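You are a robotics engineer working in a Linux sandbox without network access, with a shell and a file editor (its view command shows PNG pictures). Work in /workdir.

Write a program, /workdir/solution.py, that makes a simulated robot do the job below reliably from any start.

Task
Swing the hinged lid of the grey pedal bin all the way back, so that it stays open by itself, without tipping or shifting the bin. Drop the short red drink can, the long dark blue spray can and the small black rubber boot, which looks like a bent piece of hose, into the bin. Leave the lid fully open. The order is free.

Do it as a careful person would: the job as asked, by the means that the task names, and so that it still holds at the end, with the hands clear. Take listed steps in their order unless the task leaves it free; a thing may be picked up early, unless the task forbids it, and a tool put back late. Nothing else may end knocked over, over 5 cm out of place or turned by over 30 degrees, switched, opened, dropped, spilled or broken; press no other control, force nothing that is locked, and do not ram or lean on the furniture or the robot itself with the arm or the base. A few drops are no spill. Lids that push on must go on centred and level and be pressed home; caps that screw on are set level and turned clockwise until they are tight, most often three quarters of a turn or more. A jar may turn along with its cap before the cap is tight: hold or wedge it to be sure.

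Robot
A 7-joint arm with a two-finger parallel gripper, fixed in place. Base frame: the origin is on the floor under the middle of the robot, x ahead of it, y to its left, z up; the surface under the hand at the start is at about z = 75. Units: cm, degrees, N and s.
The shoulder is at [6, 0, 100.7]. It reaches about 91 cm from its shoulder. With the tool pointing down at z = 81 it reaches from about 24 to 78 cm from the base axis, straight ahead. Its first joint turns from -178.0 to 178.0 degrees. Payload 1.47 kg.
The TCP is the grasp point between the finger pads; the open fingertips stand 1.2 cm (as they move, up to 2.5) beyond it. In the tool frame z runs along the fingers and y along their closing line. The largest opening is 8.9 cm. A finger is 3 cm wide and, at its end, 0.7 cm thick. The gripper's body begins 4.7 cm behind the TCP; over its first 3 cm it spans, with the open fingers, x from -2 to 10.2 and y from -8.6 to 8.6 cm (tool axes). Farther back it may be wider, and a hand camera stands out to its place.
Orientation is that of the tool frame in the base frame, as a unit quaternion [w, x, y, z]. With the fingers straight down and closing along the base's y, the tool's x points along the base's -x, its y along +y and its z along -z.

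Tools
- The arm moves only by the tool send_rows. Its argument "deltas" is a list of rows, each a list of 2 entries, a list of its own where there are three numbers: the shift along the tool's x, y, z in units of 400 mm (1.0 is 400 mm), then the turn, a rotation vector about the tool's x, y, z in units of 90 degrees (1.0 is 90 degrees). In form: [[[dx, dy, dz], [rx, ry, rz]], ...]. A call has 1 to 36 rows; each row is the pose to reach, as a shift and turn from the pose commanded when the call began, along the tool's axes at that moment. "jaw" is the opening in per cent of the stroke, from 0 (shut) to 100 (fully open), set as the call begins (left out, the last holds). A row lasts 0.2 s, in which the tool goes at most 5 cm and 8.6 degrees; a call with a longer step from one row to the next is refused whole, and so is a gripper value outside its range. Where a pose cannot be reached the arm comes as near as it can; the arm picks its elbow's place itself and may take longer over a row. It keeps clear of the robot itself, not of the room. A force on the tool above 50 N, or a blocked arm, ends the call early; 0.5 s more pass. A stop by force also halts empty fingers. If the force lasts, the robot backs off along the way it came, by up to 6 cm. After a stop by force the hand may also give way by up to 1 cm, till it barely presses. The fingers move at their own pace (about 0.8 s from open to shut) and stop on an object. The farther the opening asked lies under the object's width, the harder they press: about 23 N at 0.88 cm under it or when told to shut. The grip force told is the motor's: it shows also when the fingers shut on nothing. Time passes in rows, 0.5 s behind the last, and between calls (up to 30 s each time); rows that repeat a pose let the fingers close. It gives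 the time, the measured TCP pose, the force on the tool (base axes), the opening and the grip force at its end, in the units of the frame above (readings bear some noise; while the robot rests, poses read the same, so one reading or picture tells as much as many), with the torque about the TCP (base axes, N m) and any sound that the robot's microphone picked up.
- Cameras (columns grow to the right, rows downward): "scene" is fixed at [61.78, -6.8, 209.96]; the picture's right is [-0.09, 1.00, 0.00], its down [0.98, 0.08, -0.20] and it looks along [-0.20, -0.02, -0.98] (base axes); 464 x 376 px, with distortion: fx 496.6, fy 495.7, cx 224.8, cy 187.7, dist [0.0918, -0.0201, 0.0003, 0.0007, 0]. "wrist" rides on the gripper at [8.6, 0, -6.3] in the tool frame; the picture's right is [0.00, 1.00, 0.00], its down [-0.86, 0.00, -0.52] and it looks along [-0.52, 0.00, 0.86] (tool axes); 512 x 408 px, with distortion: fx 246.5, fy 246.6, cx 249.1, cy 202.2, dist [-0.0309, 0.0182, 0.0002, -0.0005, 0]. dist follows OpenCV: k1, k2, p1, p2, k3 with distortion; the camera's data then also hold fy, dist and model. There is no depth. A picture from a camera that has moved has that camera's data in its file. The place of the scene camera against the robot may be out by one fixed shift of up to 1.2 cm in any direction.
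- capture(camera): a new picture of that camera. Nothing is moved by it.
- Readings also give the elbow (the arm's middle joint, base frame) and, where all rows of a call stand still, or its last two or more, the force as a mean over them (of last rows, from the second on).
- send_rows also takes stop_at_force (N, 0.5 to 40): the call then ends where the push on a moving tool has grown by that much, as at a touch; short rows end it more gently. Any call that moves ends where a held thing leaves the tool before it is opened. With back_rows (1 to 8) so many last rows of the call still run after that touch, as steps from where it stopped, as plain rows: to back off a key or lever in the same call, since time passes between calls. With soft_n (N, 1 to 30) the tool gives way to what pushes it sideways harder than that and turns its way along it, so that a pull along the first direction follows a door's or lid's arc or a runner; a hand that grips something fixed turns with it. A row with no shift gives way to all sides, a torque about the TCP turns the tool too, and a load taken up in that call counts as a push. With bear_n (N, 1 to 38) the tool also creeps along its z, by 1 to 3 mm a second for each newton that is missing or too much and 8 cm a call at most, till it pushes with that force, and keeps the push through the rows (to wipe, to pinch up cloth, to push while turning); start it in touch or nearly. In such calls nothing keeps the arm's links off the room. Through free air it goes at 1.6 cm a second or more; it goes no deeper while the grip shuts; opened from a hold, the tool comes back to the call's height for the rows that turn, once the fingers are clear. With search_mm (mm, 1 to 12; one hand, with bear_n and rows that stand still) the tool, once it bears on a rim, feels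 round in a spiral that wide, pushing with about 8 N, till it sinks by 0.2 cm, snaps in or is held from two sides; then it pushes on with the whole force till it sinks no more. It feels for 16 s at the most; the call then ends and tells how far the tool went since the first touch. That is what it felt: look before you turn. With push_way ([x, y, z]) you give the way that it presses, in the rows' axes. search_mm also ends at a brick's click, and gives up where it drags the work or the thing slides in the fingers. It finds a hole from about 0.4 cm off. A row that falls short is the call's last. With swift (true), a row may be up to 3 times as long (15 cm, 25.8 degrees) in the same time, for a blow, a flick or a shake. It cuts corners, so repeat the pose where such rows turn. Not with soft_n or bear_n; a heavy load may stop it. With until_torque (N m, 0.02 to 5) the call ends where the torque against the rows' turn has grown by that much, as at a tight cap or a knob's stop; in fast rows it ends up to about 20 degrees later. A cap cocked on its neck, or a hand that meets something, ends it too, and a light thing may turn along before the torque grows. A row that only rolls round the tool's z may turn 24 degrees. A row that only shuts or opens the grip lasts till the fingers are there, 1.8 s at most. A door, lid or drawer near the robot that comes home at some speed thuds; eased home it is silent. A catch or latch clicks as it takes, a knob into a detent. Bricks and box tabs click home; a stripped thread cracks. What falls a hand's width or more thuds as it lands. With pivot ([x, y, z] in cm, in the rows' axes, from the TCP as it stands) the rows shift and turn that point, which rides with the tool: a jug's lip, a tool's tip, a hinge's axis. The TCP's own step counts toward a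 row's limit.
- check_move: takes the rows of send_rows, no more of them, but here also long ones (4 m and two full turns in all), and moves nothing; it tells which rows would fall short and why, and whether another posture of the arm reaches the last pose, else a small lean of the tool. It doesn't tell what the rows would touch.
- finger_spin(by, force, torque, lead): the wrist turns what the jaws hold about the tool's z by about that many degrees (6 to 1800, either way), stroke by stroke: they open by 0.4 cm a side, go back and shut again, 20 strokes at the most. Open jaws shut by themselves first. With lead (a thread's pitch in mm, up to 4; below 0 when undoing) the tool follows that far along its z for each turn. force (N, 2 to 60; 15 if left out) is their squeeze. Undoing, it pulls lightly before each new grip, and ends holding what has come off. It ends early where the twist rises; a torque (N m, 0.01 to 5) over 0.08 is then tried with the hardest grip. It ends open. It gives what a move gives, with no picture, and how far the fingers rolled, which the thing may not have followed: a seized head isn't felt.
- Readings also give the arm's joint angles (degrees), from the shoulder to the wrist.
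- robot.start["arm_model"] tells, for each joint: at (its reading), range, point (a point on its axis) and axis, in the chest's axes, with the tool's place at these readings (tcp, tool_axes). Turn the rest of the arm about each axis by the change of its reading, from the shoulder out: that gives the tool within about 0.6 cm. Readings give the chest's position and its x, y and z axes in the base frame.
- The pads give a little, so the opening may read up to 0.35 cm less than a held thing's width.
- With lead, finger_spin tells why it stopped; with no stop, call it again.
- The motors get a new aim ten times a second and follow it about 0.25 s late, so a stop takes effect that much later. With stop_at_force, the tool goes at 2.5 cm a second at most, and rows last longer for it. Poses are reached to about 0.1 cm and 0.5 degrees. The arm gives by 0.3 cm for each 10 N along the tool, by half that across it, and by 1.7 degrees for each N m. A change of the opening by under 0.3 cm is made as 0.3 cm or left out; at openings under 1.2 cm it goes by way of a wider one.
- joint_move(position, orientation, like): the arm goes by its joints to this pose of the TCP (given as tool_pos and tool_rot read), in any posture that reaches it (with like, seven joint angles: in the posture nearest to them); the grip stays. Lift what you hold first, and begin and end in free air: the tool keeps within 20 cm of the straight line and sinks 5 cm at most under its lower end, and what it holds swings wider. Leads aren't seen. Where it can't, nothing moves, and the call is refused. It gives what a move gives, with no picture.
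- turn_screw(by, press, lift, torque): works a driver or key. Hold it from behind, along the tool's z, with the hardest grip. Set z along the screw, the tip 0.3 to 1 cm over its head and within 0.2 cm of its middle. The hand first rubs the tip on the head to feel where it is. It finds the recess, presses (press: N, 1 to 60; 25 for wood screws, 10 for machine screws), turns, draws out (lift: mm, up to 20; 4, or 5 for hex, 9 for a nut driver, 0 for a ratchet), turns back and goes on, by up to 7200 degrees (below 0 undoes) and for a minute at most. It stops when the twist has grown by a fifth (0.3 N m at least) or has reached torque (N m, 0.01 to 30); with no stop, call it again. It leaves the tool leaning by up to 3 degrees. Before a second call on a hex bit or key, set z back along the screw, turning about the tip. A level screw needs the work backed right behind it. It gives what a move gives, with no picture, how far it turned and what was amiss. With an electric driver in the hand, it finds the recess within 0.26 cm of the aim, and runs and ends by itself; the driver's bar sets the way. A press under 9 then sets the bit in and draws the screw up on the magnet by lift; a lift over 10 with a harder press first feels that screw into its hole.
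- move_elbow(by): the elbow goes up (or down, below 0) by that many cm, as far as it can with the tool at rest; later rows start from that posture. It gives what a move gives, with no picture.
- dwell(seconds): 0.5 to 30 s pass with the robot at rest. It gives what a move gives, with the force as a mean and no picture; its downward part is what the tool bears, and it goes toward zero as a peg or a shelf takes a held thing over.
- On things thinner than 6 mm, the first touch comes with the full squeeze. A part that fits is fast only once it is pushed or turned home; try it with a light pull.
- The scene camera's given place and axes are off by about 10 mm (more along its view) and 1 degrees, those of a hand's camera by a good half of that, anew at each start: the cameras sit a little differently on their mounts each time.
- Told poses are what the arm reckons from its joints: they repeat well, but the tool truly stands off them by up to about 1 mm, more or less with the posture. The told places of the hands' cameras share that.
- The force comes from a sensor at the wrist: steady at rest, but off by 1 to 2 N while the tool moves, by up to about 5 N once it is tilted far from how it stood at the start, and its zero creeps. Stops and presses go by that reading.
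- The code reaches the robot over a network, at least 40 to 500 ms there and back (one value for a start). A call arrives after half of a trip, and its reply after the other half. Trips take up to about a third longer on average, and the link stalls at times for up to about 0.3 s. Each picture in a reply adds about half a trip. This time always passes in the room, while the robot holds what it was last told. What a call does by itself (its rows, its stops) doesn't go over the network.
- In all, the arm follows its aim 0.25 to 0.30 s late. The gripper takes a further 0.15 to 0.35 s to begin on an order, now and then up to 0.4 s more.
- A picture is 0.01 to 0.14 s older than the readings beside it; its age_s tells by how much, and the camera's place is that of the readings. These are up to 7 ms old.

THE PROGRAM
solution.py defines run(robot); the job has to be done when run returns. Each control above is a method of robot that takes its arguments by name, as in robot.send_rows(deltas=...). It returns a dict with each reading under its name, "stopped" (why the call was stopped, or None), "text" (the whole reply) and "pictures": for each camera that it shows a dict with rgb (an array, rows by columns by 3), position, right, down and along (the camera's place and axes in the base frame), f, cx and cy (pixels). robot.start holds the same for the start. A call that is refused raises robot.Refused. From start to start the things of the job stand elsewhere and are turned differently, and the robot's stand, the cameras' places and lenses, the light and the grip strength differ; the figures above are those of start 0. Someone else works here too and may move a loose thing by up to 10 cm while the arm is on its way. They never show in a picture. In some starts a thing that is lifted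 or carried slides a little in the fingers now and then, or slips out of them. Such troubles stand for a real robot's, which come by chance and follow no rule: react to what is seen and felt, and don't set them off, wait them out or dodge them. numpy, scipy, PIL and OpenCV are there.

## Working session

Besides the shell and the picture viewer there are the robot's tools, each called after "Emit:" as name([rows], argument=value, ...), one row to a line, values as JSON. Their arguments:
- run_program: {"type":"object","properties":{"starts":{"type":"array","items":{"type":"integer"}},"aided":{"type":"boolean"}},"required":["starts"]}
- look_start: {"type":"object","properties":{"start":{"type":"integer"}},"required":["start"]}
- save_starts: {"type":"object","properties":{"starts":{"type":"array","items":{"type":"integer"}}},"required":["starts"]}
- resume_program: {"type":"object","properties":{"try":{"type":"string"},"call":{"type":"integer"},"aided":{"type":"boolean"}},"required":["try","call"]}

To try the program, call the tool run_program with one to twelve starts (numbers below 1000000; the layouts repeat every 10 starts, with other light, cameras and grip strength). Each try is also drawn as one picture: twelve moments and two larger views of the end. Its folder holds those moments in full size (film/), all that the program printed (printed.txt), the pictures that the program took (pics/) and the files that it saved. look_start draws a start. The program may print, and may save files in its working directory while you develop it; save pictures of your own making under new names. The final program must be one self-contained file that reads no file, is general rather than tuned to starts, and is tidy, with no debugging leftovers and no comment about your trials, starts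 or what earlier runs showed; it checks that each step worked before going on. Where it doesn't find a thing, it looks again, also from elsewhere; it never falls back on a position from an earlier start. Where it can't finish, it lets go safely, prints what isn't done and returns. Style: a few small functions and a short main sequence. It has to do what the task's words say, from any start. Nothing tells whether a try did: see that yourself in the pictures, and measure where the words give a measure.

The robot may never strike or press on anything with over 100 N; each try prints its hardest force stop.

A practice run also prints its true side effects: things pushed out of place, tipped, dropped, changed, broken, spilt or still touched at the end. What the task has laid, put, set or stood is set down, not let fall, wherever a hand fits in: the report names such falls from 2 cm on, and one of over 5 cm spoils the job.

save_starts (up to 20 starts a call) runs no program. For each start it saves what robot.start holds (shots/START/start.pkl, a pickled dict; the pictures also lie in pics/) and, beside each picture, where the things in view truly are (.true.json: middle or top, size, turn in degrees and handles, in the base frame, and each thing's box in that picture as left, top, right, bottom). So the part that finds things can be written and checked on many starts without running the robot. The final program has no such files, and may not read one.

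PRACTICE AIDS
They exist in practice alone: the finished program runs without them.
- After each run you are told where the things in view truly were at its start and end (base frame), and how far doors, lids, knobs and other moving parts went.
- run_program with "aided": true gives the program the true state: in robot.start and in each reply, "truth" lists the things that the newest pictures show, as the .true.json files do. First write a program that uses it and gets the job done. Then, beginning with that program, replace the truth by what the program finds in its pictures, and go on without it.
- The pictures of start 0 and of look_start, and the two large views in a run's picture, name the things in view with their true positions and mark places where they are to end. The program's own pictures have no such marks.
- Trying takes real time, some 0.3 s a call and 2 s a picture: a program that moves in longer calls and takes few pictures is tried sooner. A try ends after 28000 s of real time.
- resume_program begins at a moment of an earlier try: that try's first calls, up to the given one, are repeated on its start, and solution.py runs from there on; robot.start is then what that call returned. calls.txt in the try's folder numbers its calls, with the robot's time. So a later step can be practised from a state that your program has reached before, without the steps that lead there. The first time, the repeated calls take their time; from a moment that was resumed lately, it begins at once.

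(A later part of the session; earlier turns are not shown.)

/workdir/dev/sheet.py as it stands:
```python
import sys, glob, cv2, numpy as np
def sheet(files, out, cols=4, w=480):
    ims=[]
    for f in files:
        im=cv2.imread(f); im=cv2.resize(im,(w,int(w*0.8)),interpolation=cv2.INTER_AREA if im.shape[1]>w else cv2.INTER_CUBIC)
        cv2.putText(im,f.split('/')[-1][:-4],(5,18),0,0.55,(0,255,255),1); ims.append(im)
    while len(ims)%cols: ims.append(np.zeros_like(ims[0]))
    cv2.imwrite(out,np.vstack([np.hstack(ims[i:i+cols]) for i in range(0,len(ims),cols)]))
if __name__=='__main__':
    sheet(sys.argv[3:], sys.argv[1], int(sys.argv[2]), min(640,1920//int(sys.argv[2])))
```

```bash
cd /workdir && ls -la . dev runs && cat dev/p1_geom.py && cat dev/p2_vision.py
```

```text
.:
total 40
drwxr-xr-x   8 agent agent 4096 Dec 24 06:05 .
drwxr-xr-x  22 root  root  4096 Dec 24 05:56 ..
drwxr-xr-x   2 agent agent 4096 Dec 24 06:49 dev
drwxr-xr-x   2 agent agent 4096 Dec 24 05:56 pics
drwxr-xr-x   8 agent agent 4096 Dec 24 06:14 runs
drwxr-xr-x 102 agent agent 4096 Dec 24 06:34 shots
-rw-r--r--   1 agent agent 6523 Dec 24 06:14 solution.py
drwxr-xr-x   3 agent agent 4096 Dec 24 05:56 start0
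drwxr-xr-x   2 agent agent 4096 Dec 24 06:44 tmp

dev:
total 56
drwxr-xr-x 2 agent agent 4096 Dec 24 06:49 .
drwxr-xr-x 8 agent agent 4096 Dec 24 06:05 ..
-rw-r--r-- 1 agent agent 4304 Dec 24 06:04 base.py
-rw-r--r-- 1 agent agent 1006 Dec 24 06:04 e1.py
-rw-r--r-- 1 agent agent 2396 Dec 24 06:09 e2.py
-rw-r--r-- 1 agent agent 2219 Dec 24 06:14 e3.py
-rw-r--r-- 1 agent agent 3188 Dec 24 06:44 p1_geom.py
-rw-r--r-- 1 agent agent 8489 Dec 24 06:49 p2_vision.py
-rw-r--r-- 1 agent agent  583 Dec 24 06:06 sheet.py
-rw-r--r-- 1 agent agent  616 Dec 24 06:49 tlib.py
-rw-r--r-- 1 agent agent 2554 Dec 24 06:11 vis0.py

runs:
total 32
drwxr-xr-x 8 agent agent 4096 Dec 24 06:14 .
drwxr-xr-x 8 agent agent 4096 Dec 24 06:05 ..
drwxr-xr-x 4 agent agent 4096 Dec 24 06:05 002_start0
drwxr-xr-x 4 agent agent 4096 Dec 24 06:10 003_start0
drwxr-xr-x 4 agent agent 4096 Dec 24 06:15 004_start13
drwxr-xr-x 4 agent agent 4096 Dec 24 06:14 004_start4
drwxr-xr-x 4 agent agent 4096 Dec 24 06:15 004_start6
drwxr-xr-x 4 agent agent 4096 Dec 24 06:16 004_start9
"""Swing the pedal bin's lid open and drop the drink can, the spray can and the boot into the bin.

Units are cm, degrees and N. Poses are 4 x 4 matrices in the base frame; most helpers take stacks of them.
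"""
from collections import namedtuple
from itertools import product

import cv2
import numpy as np
from numpy.linalg import inv, norm
from scipy import ndimage
from scipy.sparse.csgraph import shortest_path
from scipy.spatial.distance import cdist
from scipy.spatial.transform import Rotation

X, Y, Z = np.eye(3)
TABLE = 75.0
REACH = 90.0

# The bin's frame stands on the table under its middle, with x pointing from the lid's tab to the hinge.
RIM, MOUTH, OUTER = 34.7, 11.5, 12.4
HINGE, WIDE_OPEN = (12.5, 0, 34.9), 94.0

# A thing is a tube round a spine, with its origin where it is best gripped. `opening` is the jaw that takes it.
Thing = namedtuple('Thing', 'name colour spine radius opening')
SPRAY = Thing('spray can', 'blue', np.array([[-10, 0, 0], [10, 0, 0]]), 2.8, 100)
DRINK = Thing('drink can', 'red', np.array([[-2.4, 0, 0], [2.4, 0, 0]]), 3.25, 100)
UPRIGHT = DRINK._replace(spine=DRINK.spine[:, ::-1])
BOOT = Thing('boot', 'black', np.array([[-4.6, -3, 0], [-2.6, -.8, 0], [0, 0, 0], [2.6, -.8, 0], [4.6, -3, 0]]), 1.55, 75)
THINGS = (DRINK, SPRAY, BOOT)
Find = namedtuple('Find', 'thing pose match')


class Trouble(Exception):
    """A step did not work."""


# ---------------------------------------------------------------- geometry

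def shift(x=0, y=0, z=0):
    offset = np.stack(np.broadcast_arrays(x, y, z), -1)
    pose = np.tile(np.eye(4), offset.shape[:-1] + (1, 1))
    pose[..., :3, 3] = offset
    return pose


def turn(axis, angle):
    pose = shift(np.zeros(np.shape(angle)))
    turns = Rotation.from_rotvec(np.outer(angle, axis), degrees=True)
    pose[..., :3, :3] = turns.as_matrix().reshape(pose[..., :3, :3].shape)
    return pose


def stand(x, y, yaw=0, height=0):
    return shift(x, y, TABLE + height) @ turn(Z, yaw)


def aim(pitch):
    """The tool pointing along x, dipped by `pitch`, with its camera on top."""
    return turn(Y, pitch) @ np.array([[0, 0, 1, 0], [0, -1, 0, 0], [1, 0, 0, 0], [0, 0, 0, 1]])


def apply(pose, points):
    return np.asarray(points) @ np.swapaxes(pose[..., :3, :3], -1, -2) + pose[..., None, :3, 3]


def twist(pose):
    """The rotation vector of a pose."""
    return Rotation.from_matrix(pose[..., :3, :3]).as_rotvec(degrees=True)


def arc(radius, height, first=0, last=360, count=48):
    angles = np.radians(np.linspace(first, last, count, endpoint=False) + (last - first) / count / 2)
    return np.column_stack([radius * np.cos(angles), radius * np.sin(angles), np.full(count, height)])


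def grid(*axes):
    return np.stack(np.meshgrid(*axes, indexing='ij'), -1)


def search(score, guess, span, step):
    """Coarse-to-fine grid search for the parameters of the highest score."""
    for _ in range(3):
        trials = grid(*[g + np.arange(-s, s + d / 2, d) for g, s, d in zip(guess, span, step)]).reshape(-1, len(span))
        scores = score(*trials.T)
        guess, span, step = trials[scores.argmax()], np.multiply(step, 2 / 3), np.divide(step, 3)
    return guess, scores.max()


# ---------------------------------------------------------------- seeing

def edge(start, end, outward, count=8):
    """Pairs of points just inside and just outside a straight edge."""
    line = np.linspace(start, end, count)
    return np.array([line - outward, line + outward])


def mirrored(*edges):
    half = np.concatenate(edges, 1)
    return np.concatenate([half, half * [1, -1, 1]], 1)


# Outlines as pairs of points. The first of each pair is darker; for the lid it is less warm in colour.
FINGER_EDGES = mirrored(edge((1.5, 5.27, -2.4), (1.5, 5.18, 0.9), 0.06 * Y, 12),
                        edge((1.5, 4.65, 1.07), (1.5, 5.1, 1.07), 0.07 * Z, 6),
                        edge((1.2, 4.45, 1), (-1.1, 4.45, 1), 0.1 * Z, 12),
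                        edge((-1.26, 4.45, 0.8), (-1.4, 4.45, -2.2), -0.15 * X, 12))
FINGER_BOX = grid([-1.9, 1.9], [4.1, 6.2], [-4, 1.4]).reshape(-1, 3)
LID_EDGES = np.array([arc(OUTER - 0.6, RIM + 1.2), arc(OUTER + 0.6, RIM + 1.2)])
LID_FACE = np.vstack([arc(radius, RIM + 2, count=2 * radius) for radius in (3, 6, 9)])
MOUTH_EDGES = np.array([arc(MOUTH - 0.25, RIM), arc(MOUTH + 0.25, RIM)])
PEDAL_EDGES = mirrored(edge((-17.4, 0.3, 3.8), (-17.4, 3.8, 3.8), -0.5 * X, 6),
                       edge((-13.3, 4.7, 3.8), (-16.7, 4.7, 3.8), 0.5 * Y, 6))
BAND_EDGES = mirrored(*[np.array([arc(12.3, z + d, 118, 156, 12), arc(12.3, z - d, 118, 156, 12)])
                        for z, d in ((RIM, -0.25), (RIM - 0.87, 0.25))])
TAB_EDGES = mirrored(edge((-26.8, 0.2, 0.4), (-26.8, 3, 0.4), -0.25 * X), edge((-24.8, 3.7, 0), (-26.3, 3.7, 0), 0.2 * Y, 4),
                     edge((-25, 0.2, -0.1), (-24.7, 3, -0.1), 0.25 * X))


class View:
    """A picture as maps of lightness, redness and warmth, to be read at places in the room."""

    def __init__(self, picture, tool, offset=0, grey=0):
        self.lens, self.tool = picture, tool
        self.axes = np.column_stack([picture[name] for name in ('right', 'down', 'along')])
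        self.eye = picture['position'] + tool[:3, :3] @ (offset + np.zeros(3))
        self.colours = np.log(cv2.GaussianBlur(np.float32(picture['rgb']), (0, 0), 1) + 4.0) - grey
        r, g, b = np.moveaxis(self.colours, -1, 0)
        self.light, self.red, self.warm = (r + g + b) / 3, r - 1.5 * g + 0.5 * b, r - b

    def pixels(self, points):
        local = (points - self.eye) @ self.axes
        x, y = np.moveaxis(np.clip(local[..., :2] / np.maximum(local[..., 2:], 1e-3), -1.6, 1.6), -1, 0)
        lens, rr = self.lens, x * x + y * y
        k1, k2, p1, p2, k3 = lens.get('dist', np.zeros(5))
        gain = 1 + rr * (k1 + rr * (k2 + rr * k3)) + 2 * (p1 * y + p2 * x)
        return np.array([lens['cy'] + lens.get('fy', lens['f']) * (y * gain + p1 * rr),
                         lens['cx'] + lens['f'] * (x * gain + p2 * rr)])

    def read(self, image, points):
        """The map's values at these points; NaN where they are out of sight."""
        return ndimage.map_coordinates(image, self.pixels(points), order=1, cval=np.nan)

    def contrast(self, image, poses, edges, full=0.4):
        """How clearly an outline shows at each pose, from -1 to 1."""
        inside, outside = (self.read(image, apply(poses, side)) for side in edges)
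        return np.nan_to_num(np.tanh((outside - inside) / full)).mean(-1)

    def hide(self, corners):
        """Blank out the convex body with these corners."""
        hull = cv2.convexHull(np.int32(self.pixels(corners)[::-1].T))
        covered = cv2.fillConvexPoly(np.zeros(self.light.shape, np.uint8), hull, 1) > 0
        for image in (self.light, self.red, self.warm):
            image[covered] = np.nan


def camera_offset(views):
    """How far the hand's camera sits from its told place, going by the open fingers in its pictures."""
    def score(x, y, z):
        return sum(view.contrast(view.light, view.tool @ shift(-x, -y, -z), FINGER_EDGES) for view in views)
    return search(score, (0, 0, 0), (1.4, 1.2, 1.8), (0.1, 0.1, 0.15))[0]


def spot_lid(view):
    """The middle of the shut lid, a grey disc on a browner ground, or None."""
    def score(x, y):
        face = view.read(view.warm, apply(stand(x, y), LID_FACE))
        grey = np.mean(face < np.nanmedian(view.warm) - 0.06, axis=-1)
        return grey * view.contrast(view.warm, stand(x, y), LID_EDGES, 0.08)
    middle, best = search(score, (40, 0), (50, 85), (1, 1))
    return middle if best > 0.55 else None


def grey_of(view, x, y):
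    """The colour that the grey lid has in this picture."""
    patch = apply(stand(x, y), LID_FACE)
    return np.nanmedian([view.read(view.colours[..., c], patch) for c in range(3)], axis=1)


def fit_bin(view, guess, span, outlines):
    """The bin's place and yaw near a guess, from the outlines named, and how clearly they show."""
    def score(x, y, yaw):
        return np.mean([view.contrast(view.light, stand(x, y, yaw), edges) for edges in outlines], axis=0)
    return search(score, guess, span, (0.3, 0.3, 3))


def lid_angle(view, bin_pose):
    """How far the lid stands open, going by its dark tab; 0 if it is not seen standing."""
    hinge = bin_pose @ shift(*HINGE)
    (angle,), score = search(lambda a: view.contrast(view.light, hinge @ turn(Y, a), TAB_EDGES), [80], [20], [0.5])
    return angle if score > 0.3 else 0


def table_points(x, y, half, step, height):
    span = np.arange(-half, half + step / 2, step)
    return grid(x + span, y + span, [TABLE + height])[:, :, 0]


def colour_mask(view, colour, points):
    """Which points of a top view have a thing's colour, and which are in sight."""
    light, red, warm = (view.read(image, points) for image in (view.light, view.red, view.warm))
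    seen = np.isfinite(light)
    if colour == 'red':
        return red > 0.33, seen
    if colour == 'blue':
        return warm < -0.04, seen
    size = int(6 / norm(points[1, 0] - points[0, 0])) | 1
    ground = ndimage.grey_closing(np.nan_to_num(light + warm / 2, nan=-9), size)
    return (light + warm / 2 < ground - 0.5) & (warm > 0.1) & (warm < 0.55), seen


def silhouette(thing, poses, eye, points):
    """For each pose of the thing, which of the lines of sight to these points meet its mantle."""
    rays = (points - eye) / norm(points - eye, axis=-1, keepdims=True)
    spine, hits = apply(poses, thing.spine) - eye, False
    for a, b in zip(np.moveaxis(spine[:, :-1], 1, 0), np.moveaxis(spine[:, 1:], 1, 0)):
        length = norm(b[0] - a[0])
        axis, middle = (b - a) / length, (a + b) / 2
        slope, start = axis @ rays.T, np.sum(axis * middle, 1, keepdims=True)
        across, nearest = 1 - slope ** 2, middle @ rays.T - slope * start
        depth = nearest ** 2 - across * (np.sum(middle ** 2, 1, keepdims=True) - start ** 2 - thing.radius ** 2)
        along = slope * (nearest - np.sqrt(np.abs(depth))) / (across + 1e-9) - start
        hits = hits | ((depth > 0) & (np.abs(along) < length / 2 + 0.1))
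    return hits


def fit_thing(view, thing, x, y):
    """The pose near (x, y) in which the thing best covers its colour, and the overlap."""
    size = norm(thing.spine, axis=1).max()
    points = table_points(x, y, size + 5, (size + 5) / 26, thing.radius)
    mask, seen = colour_mask(view, thing.colour, points)
    points, mask = points[seen], mask[seen]

    def score(x, y, yaw):
        hits = silhouette(thing, stand(x, y, yaw, thing.radius), view.eye, points)
        common, area = (hits & mask).sum(1), hits.sum(1)
        return common / np.maximum(area + mask.sum() - common, 1)
    (x, y, yaw), match = search(score, (x, y, 0), (2, 2, 180 if thing is BOOT else 90), (1, 1, 15))
    return Find(thing, stand(x, y, yaw, thing.radius), match)


def locate(view, thing):
    """The best match for a thing within the arm's reach, or None."""
    points = table_points(10, 0, REACH, 0.4, thing.radius)
    mask, _ = colour_mask(view, thing.colour, points)
    labels, count = ndimage.label(ndimage.binary_opening(mask, iterations=1))
    area = np.bincount(labels.ravel())[1:] * 0.4 ** 2
    misfit = np.abs(np.log(area / (2 * thing.radius * norm(np.diff(thing.spine, axis=0), axis=1).sum())))
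    spots = [points[labels == k + 1].mean(0)[:2] for k in np.argsort(misfit)[:12] if misfit[k] < 1.2]
    finds = [fit_thing(view, shape, x, y) for x, y in spots if 22 < np.hypot(x, y) < REACH
             for shape in ((DRINK, UPRIGHT) if thing is DRINK else (thing,))]
    return max((find for find in finds if find.match > 0.0), key=lambda find: find.match, default=None)
```

```bash
cd /workdir && cat dev/tlib.py && cat dev/base.py && cat dev/vis0.py && cat dev/e3.py
```

```text
import pickle, json, time, glob, sys
np.set_printoptions(precision=2,suppress=True,linewidth=170)
def tool(d):
    T=shift(*d['tool_pos']); T[:3,:3]=Rotation.from_quat(d['tool_rot'],scalar_first=True).as_matrix(); return T
def truth(s):
    T={t['name']:t for t in json.load(open(f'shots/{s%10}/pics/000_scene.true.json'))['things']}
    L=T['pedal bin lid']; ax=np.array(L['axis'])/norm(L['axis']); u=np.cross(ax,Z); C=np.array(L['pivot'])-12.5*u
    T['bin']=np.array([C[0],C[1],np.degrees(np.arctan2(u[1],u[0]))]); T['boot']=T['bent boot']
    return T
def yaw_of(P): return np.degrees(np.arctan2(P[1,0],P[0,0]))
import numpy as np, cv2, pickle
from scipy.spatial.transform import Rotation as Rot
np.set_printoptions(precision=2, suppress=True, linewidth=150)
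UP = np.array([0, 0, 1.0])

def unit(v):
    v = np.asarray(v, float)
    return v / np.linalg.norm(v)

def frame(z, x):
    z = unit(z); x = unit(np.asarray(x, float) - np.dot(x, z) * z)
    return np.column_stack([x, np.cross(z, x), z])

def turn(axis, deg):
    return Rot.from_rotvec(unit(axis) * np.radians(deg)).as_matrix()

def quat(R):
    x, y, z, w = Rot.from_matrix(R).as_quat()
    return [float(w), float(x), float(y), float(z)]

PT = np.array([[6,0,0],[6,0,0],[6,0,29.3],[11.25,0,29.3],[3.5,0,63.55],[3.5,0,63.55],[-4.1,0,73.25]]) + [0,0,100.7]
AX = np.array([[0,0,1],[0,1,0],[0,0,1],[0,1,0],[0,0,1],[0,1,0],[0,0,1.]])
TCP0 = np.array([-4.1,0,88.23+100.7]); R0 = np.diag([-1,-1,1.])
LO = np.array([-175,-116,-175,-3,-175,-95,-175.]); HI = np.array([175,118,175,181,175,178,175.])

def fk(q):
    R = np.eye(3); t = np.zeros(3); P = []; A = []
    for j in range(7):
        P.append(R @ PT[j] + t); A.append(R @ AX[j])
        c, s = np.cos(np.radians(q[j])), np.sin(np.radians(q[j]))
        r = np.array([[c,-s,0],[s,c,0],[0,0,1]]) if j % 2 == 0 else np.array([[c,0,s],[0,1,0],[-s,0,c]])
        t = t + R @ (PT[j] - r @ PT[j]); R = R @ r
    return R @ TCP0 + t, R @ R0, np.array(P), np.array(A)

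def ik(p, R, q0, it=100):
    q = np.array(q0, float)
    for _ in range(it):
        p1, R1, P, A = fk(q)
        e = np.r_[(p - p1) / 30, Rot.from_matrix(R @ R1.T).as_rotvec()]
        n = np.linalg.norm(e)
        if n < 1e-3: return q, True
        J = np.vstack([np.cross(A, p1 - P).T / 30, A.T])
        dq = J.T @ np.linalg.solve(J @ J.T + 1e-3 * np.eye(6), e * min(1, 0.3 / n))
        q = np.clip(q + np.degrees(dq), LO + 1, HI - 1)
    return q, False

class Arm:
    def __init__(s, robot):
        s.robot = robot; s.r = robot.start; s.n = 0; s.truth = {}; s.note(robot.start, 'start')
    def note(s, r, what):
        s.r = r
        for t in r.get('truth', []) if isinstance(r.get('truth'), list) else (r.get('truth') or {}).get('things', []):
            s.truth[t['name']] = t
        if 'tool_pos' in r:
            s.p = np.array(r['tool_pos']); w, x, y, z = r['tool_rot']; s.R = Rot.from_quat([x, y, z, w]).as_matrix(); s.q = np.array(r['joint angles'])
            print(f"{what} t={r['clock']:.1f} p={s.p} z={s.R[:,2]} q={s.q.round()} F={r['force']} gap={r['finger_gap']} stop={r['stopped']} pics={list(r.get('pictures',{}))}",
                  [l for l in r['text'].split('\n') if l.split(':')[0] not in ('clock','tool_pos','tool_rot','force','ft_torque','finger_gap','grasp_force','joint angles','elbow','chest position','chest axes')])
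        return r
    def rows(s, poses):
        return [[list(map(float, s.R.T @ (p - s.p) / 40)), list(map(float, Rot.from_matrix(s.R.T @ R).as_rotvec() / (np.pi / 2)))] for p, R in poses]
    def follow(s, way, step=4.0, deg=7.5, **kw):
        poses = []; p0, R0 = s.p, s.R
        for p, R in way:
            p = np.asarray(p, float); rv = Rot.from_matrix(R0.T @ R).as_rotvec()
            n = int(max(1, np.ceil(np.linalg.norm(p - p0) / step), np.ceil(np.degrees(np.linalg.norm(rv)) / deg)))
            poses += [(p0 + (p - p0) * k / n, R0 @ Rot.from_rotvec(rv * k / n).as_matrix()) for k in range(1, n + 1)]
            p0, R0 = p, R
        while poses:
            n = 0
            while n < min(36, len(poses)) and Rot.from_matrix(s.R.T @ poses[n][1]).magnitude() < 2.6: n += 1
            part, poses = poses[:n], poses[n:]
            r = s.note(s.robot.send_rows(deltas=s.rows(part), **kw), 'rows')
            if r['stopped']: return False
        return True
    def go(s, p, R, **kw):
        return s.follow([(p, R)], **kw)
    def jmove(s, p, R, like=None):
        kw = {} if like is None else {'like': list(map(float, like))}
        return s.note(s.robot.joint_move(position=list(map(float, p)), orientation=quat(R), **kw), 'jmove')
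    def snap(s, cam='wrist', tag=''):
        r = s.robot.capture(camera=cam); s.note(r, 'cap')
        pic = r['pictures'][cam]; s.n += 1
        pickle.dump({'pic': pic, 'truth': r.get('truth'), 'p': s.p, 'R': s.R, 'q': s.q, 'gap': s.r.get('finger_gap')}, open(f'snap_{s.n:02d}_{cam}_{tag}.pkl', 'wb'))
        return pic
import glob, itertools, time
from scipy.optimize import least_squares, minimize
def load(run, pat='wrist'):
    return [pickle.load(open(f,'rb')) for f in sorted(glob.glob(f'{run}/snap_*{pat}*.pkl'))]
class View:
    def __init__(s, pic, mount=np.zeros(6)):
        s.pic=pic; s.rgb=np.asarray(pic['rgb'])
        s.K=np.array([[pic['f'],0,pic['cx']],[0,pic.get('fy',pic['f']),pic['cy']],[0,0,1]]); s.dist=np.array(pic.get('dist',np.zeros(5)),float)
        s.R0=np.column_stack([pic['right'],pic['down'],pic['along']]); s.p0=np.array(pic['position']); s.set(mount)
    def set(s,m):
        s.p=s.p0+s.R0@m[:3]; s.R=s.R0@Rot.from_rotvec(np.radians(m[3:])).as_matrix(); return s
    def project(s,P):
        c=(np.asarray(P,float)-s.p)@s.R; z=np.maximum(c[...,2],1e-3); x,y=c[...,0]/z,c[...,1]/z
        r=x*x+y*y; k1,k2,p1,p2,k3=s.dist; g=1+r*(k1+r*(k2+r*k3))
        return np.stack([s.K[0,0]*(x*g+2*p1*x*y+p2*(r+2*x*x))+s.K[0,2], s.K[1,1]*(y*g+2*p2*x*y+p1*(r+2*y*y))+s.K[1,2]],-1)
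    def local(s,px):
        n=cv2.undistortPoints(np.asarray(px,float).reshape(-1,1,2),s.K,s.dist).reshape(-1,2)
        n=np.c_[n,np.ones(len(n))]; return n/np.linalg.norm(n,axis=1,keepdims=True)
    def rays(s,px): return s.local(px)@s.R.T
    def hit(s,px,z):
        d=s.rays(px); return s.p+d*((z-s.p[2])/d[:,2:])
def calibrate(views, verbose=True):
    sift=cv2.SIFT_create(contrastThreshold=0.015); F=[sift.detectAndCompute(cv2.cvtColor(v.rgb,cv2.COLOR_RGB2GRAY),None) for v in views]
    pairs=[]
    for i,j in itertools.combinations(range(len(views)),2):
        ms=[m for m,n in cv2.BFMatcher().knnMatch(F[i][1],F[j][1],k=2) if m.distance<0.75*n.distance]
        if not ms: continue
        a=np.array([F[i][0][m.queryIdx].pt for m in ms]); b=np.array([F[j][0][m.trainIdx].pt for m in ms])
        k=np.linalg.norm(a-b,axis=1)>3
        if k.sum()>3: pairs.append((i,j,views[i].local(a[k]),views[j].local(b[k])))
    def res(m):
        for v in views: v.set(m)
        out=[]
        for i,j,a,b in pairs:
            A,B=a@views[i].R.T,b@views[j].R.T; t=unit(views[j].p-views[i].p)
            na,nb=np.cross(t,A),np.cross(t,B)
            out.append(246*np.sum(na*B,1)/np.sqrt((na**2).sum(1)+(nb**2).sum(1)))
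        return np.r_[np.concatenate(out), m*0.7]
    m=np.zeros(6)
    for sc in (3,1,0.4): 
        r=least_squares(res,m,loss='cauchy',f_scale=sc); m=r.x
    e=res(m)[:-6]
    if verbose: print('mount',m,'n',len(e),'inl',(abs(e)<1).sum(),'rms',e[abs(e)<1].std().round(2),'sd',0.35*np.sqrt(np.diag(np.linalg.inv(r.jac.T@r.jac))))
    return m
def run(robot):
    a = Arm(robot)
    L = a.truth['pedal bin lid']; piv = np.array(L['pivot']); ax = unit(L['axis'])
    u = np.cross(ax, UP); v = ax; C = (piv - 12.5 * u) * [1, 1, 0]
    def aim(pitch, d=u):
        z = np.cos(np.radians(pitch)) * d - np.sin(np.radians(pitch)) * UP
        return frame(z, UP + d)
    def to(p, R, sw=0):
        az = np.degrees(np.arctan2(p[1], p[0] - 6))
        q, ok = ik(p, R, [az - sw, -20, sw, 100, 0, 60, 0])
        if ok: a.jmove(p, R, q)
        return ok
    d = unit(C - [6, 0, 0])
    to(C - 22 * d + 124 * UP, aim(38, d)); a.snap(tag='bin'); a.snap('scene')
    to(C - 22 * u + 116 * UP, aim(25)); a.snap(tag='bin'); a.snap('scene')
    def hook(deg, r, pitch):
        R = aim(pitch); t = np.radians(deg)
        tip = piv - r * np.cos(t) * u + r * np.sin(t) * UP
        return tip - R @ [1.4, 0, 2.5], R
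    a.follow([hook(-5, 31, 10)], jaw=0); a.snap(tag='hook')
    a.follow([hook(-5, 25.6, 10)], step=1)
    a.follow([hook(d, np.interp(d, [8, 20], [25.6, 24.5]), 10 - d / 9) for d in range(-4, 89, 4)])
    out = []
    for dg in (89, 90, 91, 92, 92.5, 93, 93.5, 94, 94.5, 95, 95.5):
        a.follow([hook(dg, 24.5, 0)], step=0.4)
        r = robot.dwell(seconds=0.5); a.snap('scene' if dg in (90, 95.5) else 'wrist') if dg in (90, 93, 93.5, 94, 95.5) else None
        out.append((dg, round(float((a.p - piv) @ u), 2), round(float(np.array(r['force']) @ u), 2), r['ft_torque'], a.truth['pedal bin lid']['now'], a.truth['pedal bin lid']['pivot']))
    a.go(a.p - 14 * u, a.R, jaw=100); a.snap(tag='open'); print(a.truth['pedal bin lid'])
    to(C - 14 * u + 134 * UP, aim(20)); a.snap(tag='open')
    to(C - 22 * u + 124 * UP, aim(38)); a.snap(tag='open')
    rng = np.random.default_rng(int(abs(a.robot.start['pictures']['scene']['f'])))
    to(C - 25 * u + 30 * v + 120 * UP, aim(50)); a.snap(tag='wide')
    for k in range(7):
        p = C + rng.uniform(-15, 5) * u + rng.uniform(36, 55) * v + rng.uniform(92, 105) * UP
        d = unit((p - [6, 0, 0]) * [1, 1, 0])
        R = turn(d, rng.uniform(-35, 35)) @ aim(rng.uniform(35, 90), d) @ turn(UP, rng.uniform(-90, 90))
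        if to(p, R, rng.uniform(-50, 20)): a.snap('scene')
    for o in out: print(o)
```

View /workdir/start0/pics/000_scene.png

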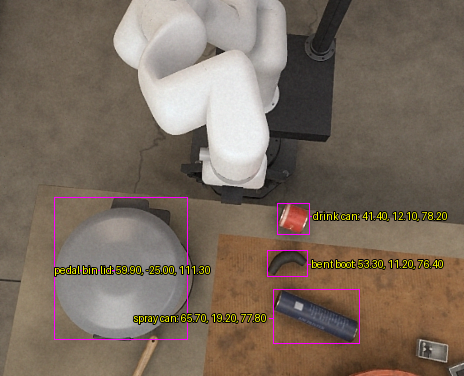

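```bash
cd /workdir && python3 dev/sheet.py tmp/scenes.png 4 shots/{0,1,2,3,4,5,6,7,8,9,10,11}/pics/000_scene.png && python3 dev/sheet.py tmp/wrists.png 4 shots/{0,1,2,3,4,5,6,7,8,9,10,11}/pics/000_wrist.png; cat shots/0/pics/000_scene.true.json; ls runs/003_start0 runs/004_start6
```

```text
{"time_s": 0.0, "things": [{"name": "pedal bin lid", "centre": [59.9, -25.0, 111.3], "handles": [[46.3, -25.0, 110.1]], "moves": "turns", "axis": [0.0, 1.0, 0.0], "pivot": [72.5, -25.0, 109.9], "now": -0.0, "shut_open": [0.0, 94.0], "box": [54, 197, 187, 339]}, {"name": "drink can", "centre": [41.4, 12.1, 78.2], "size": [6.6, 6.3, 6.5], "yaw": 74.0, "tilt": 0, "foot_top_z": [75.0, 81.5], "box": [277, 203, 309, 234]}, {"name": "bent boot", "centre": [53.3, 11.2, 76.4], "size": [10.5, 5.9, 3.2], "yaw": 128.0, "tilt": 11, "foot_top_z": [74.0, 78.7], "box": [267, 250, 307, 276]}, {"name": "spray can", "centre": [65.7, 19.2, 77.8], "size": [20.6, 5.5, 5.7], "yaw": 73.0, "tilt": 0, "foot_top_z": [75.0, 80.7], "box": [273, 289, 359, 343]}]}runs/003_start0:
calls.txt
film
film.png
pics
printed.txt
snap_01_scene_.pkl
snap_02_wrist_bin.pkl
snap_03_wrist_bin.pkl
snap_04_wrist_bin.pkl
snap_05_wrist_bin.pkl
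snap_06_wrist_bin.pkl
snap_07_scene_.pkl
snap_08_wrist_bin.pkl
snap_09_wrist_.pkl
snap_10_wrist_.pkl
snap_11_wrist_.pkl
snap_12_wrist_.pkl
snap_13_wrist_.pkl
snap_14_wrist_.pkl
snap_15_wrist_.pkl
snap_16_wrist_open.pkl
snap_17_scene_.pkl
snap_18_wrist_open.pkl
snap_19_wrist_open.pkl
snap_20_wrist_open.pkl
snap_21_scene_.pkl
snap_22_wrist_wide.pkl
snap_23_wrist_drin.pkl
snap_24_wrist_drin.pkl
snap_25_scene_.pkl
snap_26_wrist_bent.pkl
snap_27_wrist_bent.pkl
snap_28_scene_.pkl
snap_29_wrist_spra.pkl
snap_30_wrist_spra.pkl
snap_31_scene_.pkl
solution.py

runs/004_start6:
calls.txt
film
film.png
pics
printed.txt
snap_01_wrist_bin.pkl
snap_02_scene_.pkl
snap_03_wrist_bin.pkl
snap_04_scene_.pkl
snap_05_wrist_hook.pkl
snap_06_scene_.pkl
snap_07_wrist_.pkl
snap_08_wrist_.pkl
snap_09_wrist_.pkl
snap_10_scene_.pkl
snap_11_wrist_open.pkl
snap_12_wrist_open.pkl
snap_13_wrist_open.pkl
snap_14_wrist_wide.pkl
snap_15_scene_.pkl
snap_16_scene_.pkl
snap_17_scene_.pkl
snap_18_scene_.pkl
snap_19_scene_.pkl
snap_20_scene_.pkl
snap_21_scene_.pkl
solution.py
```

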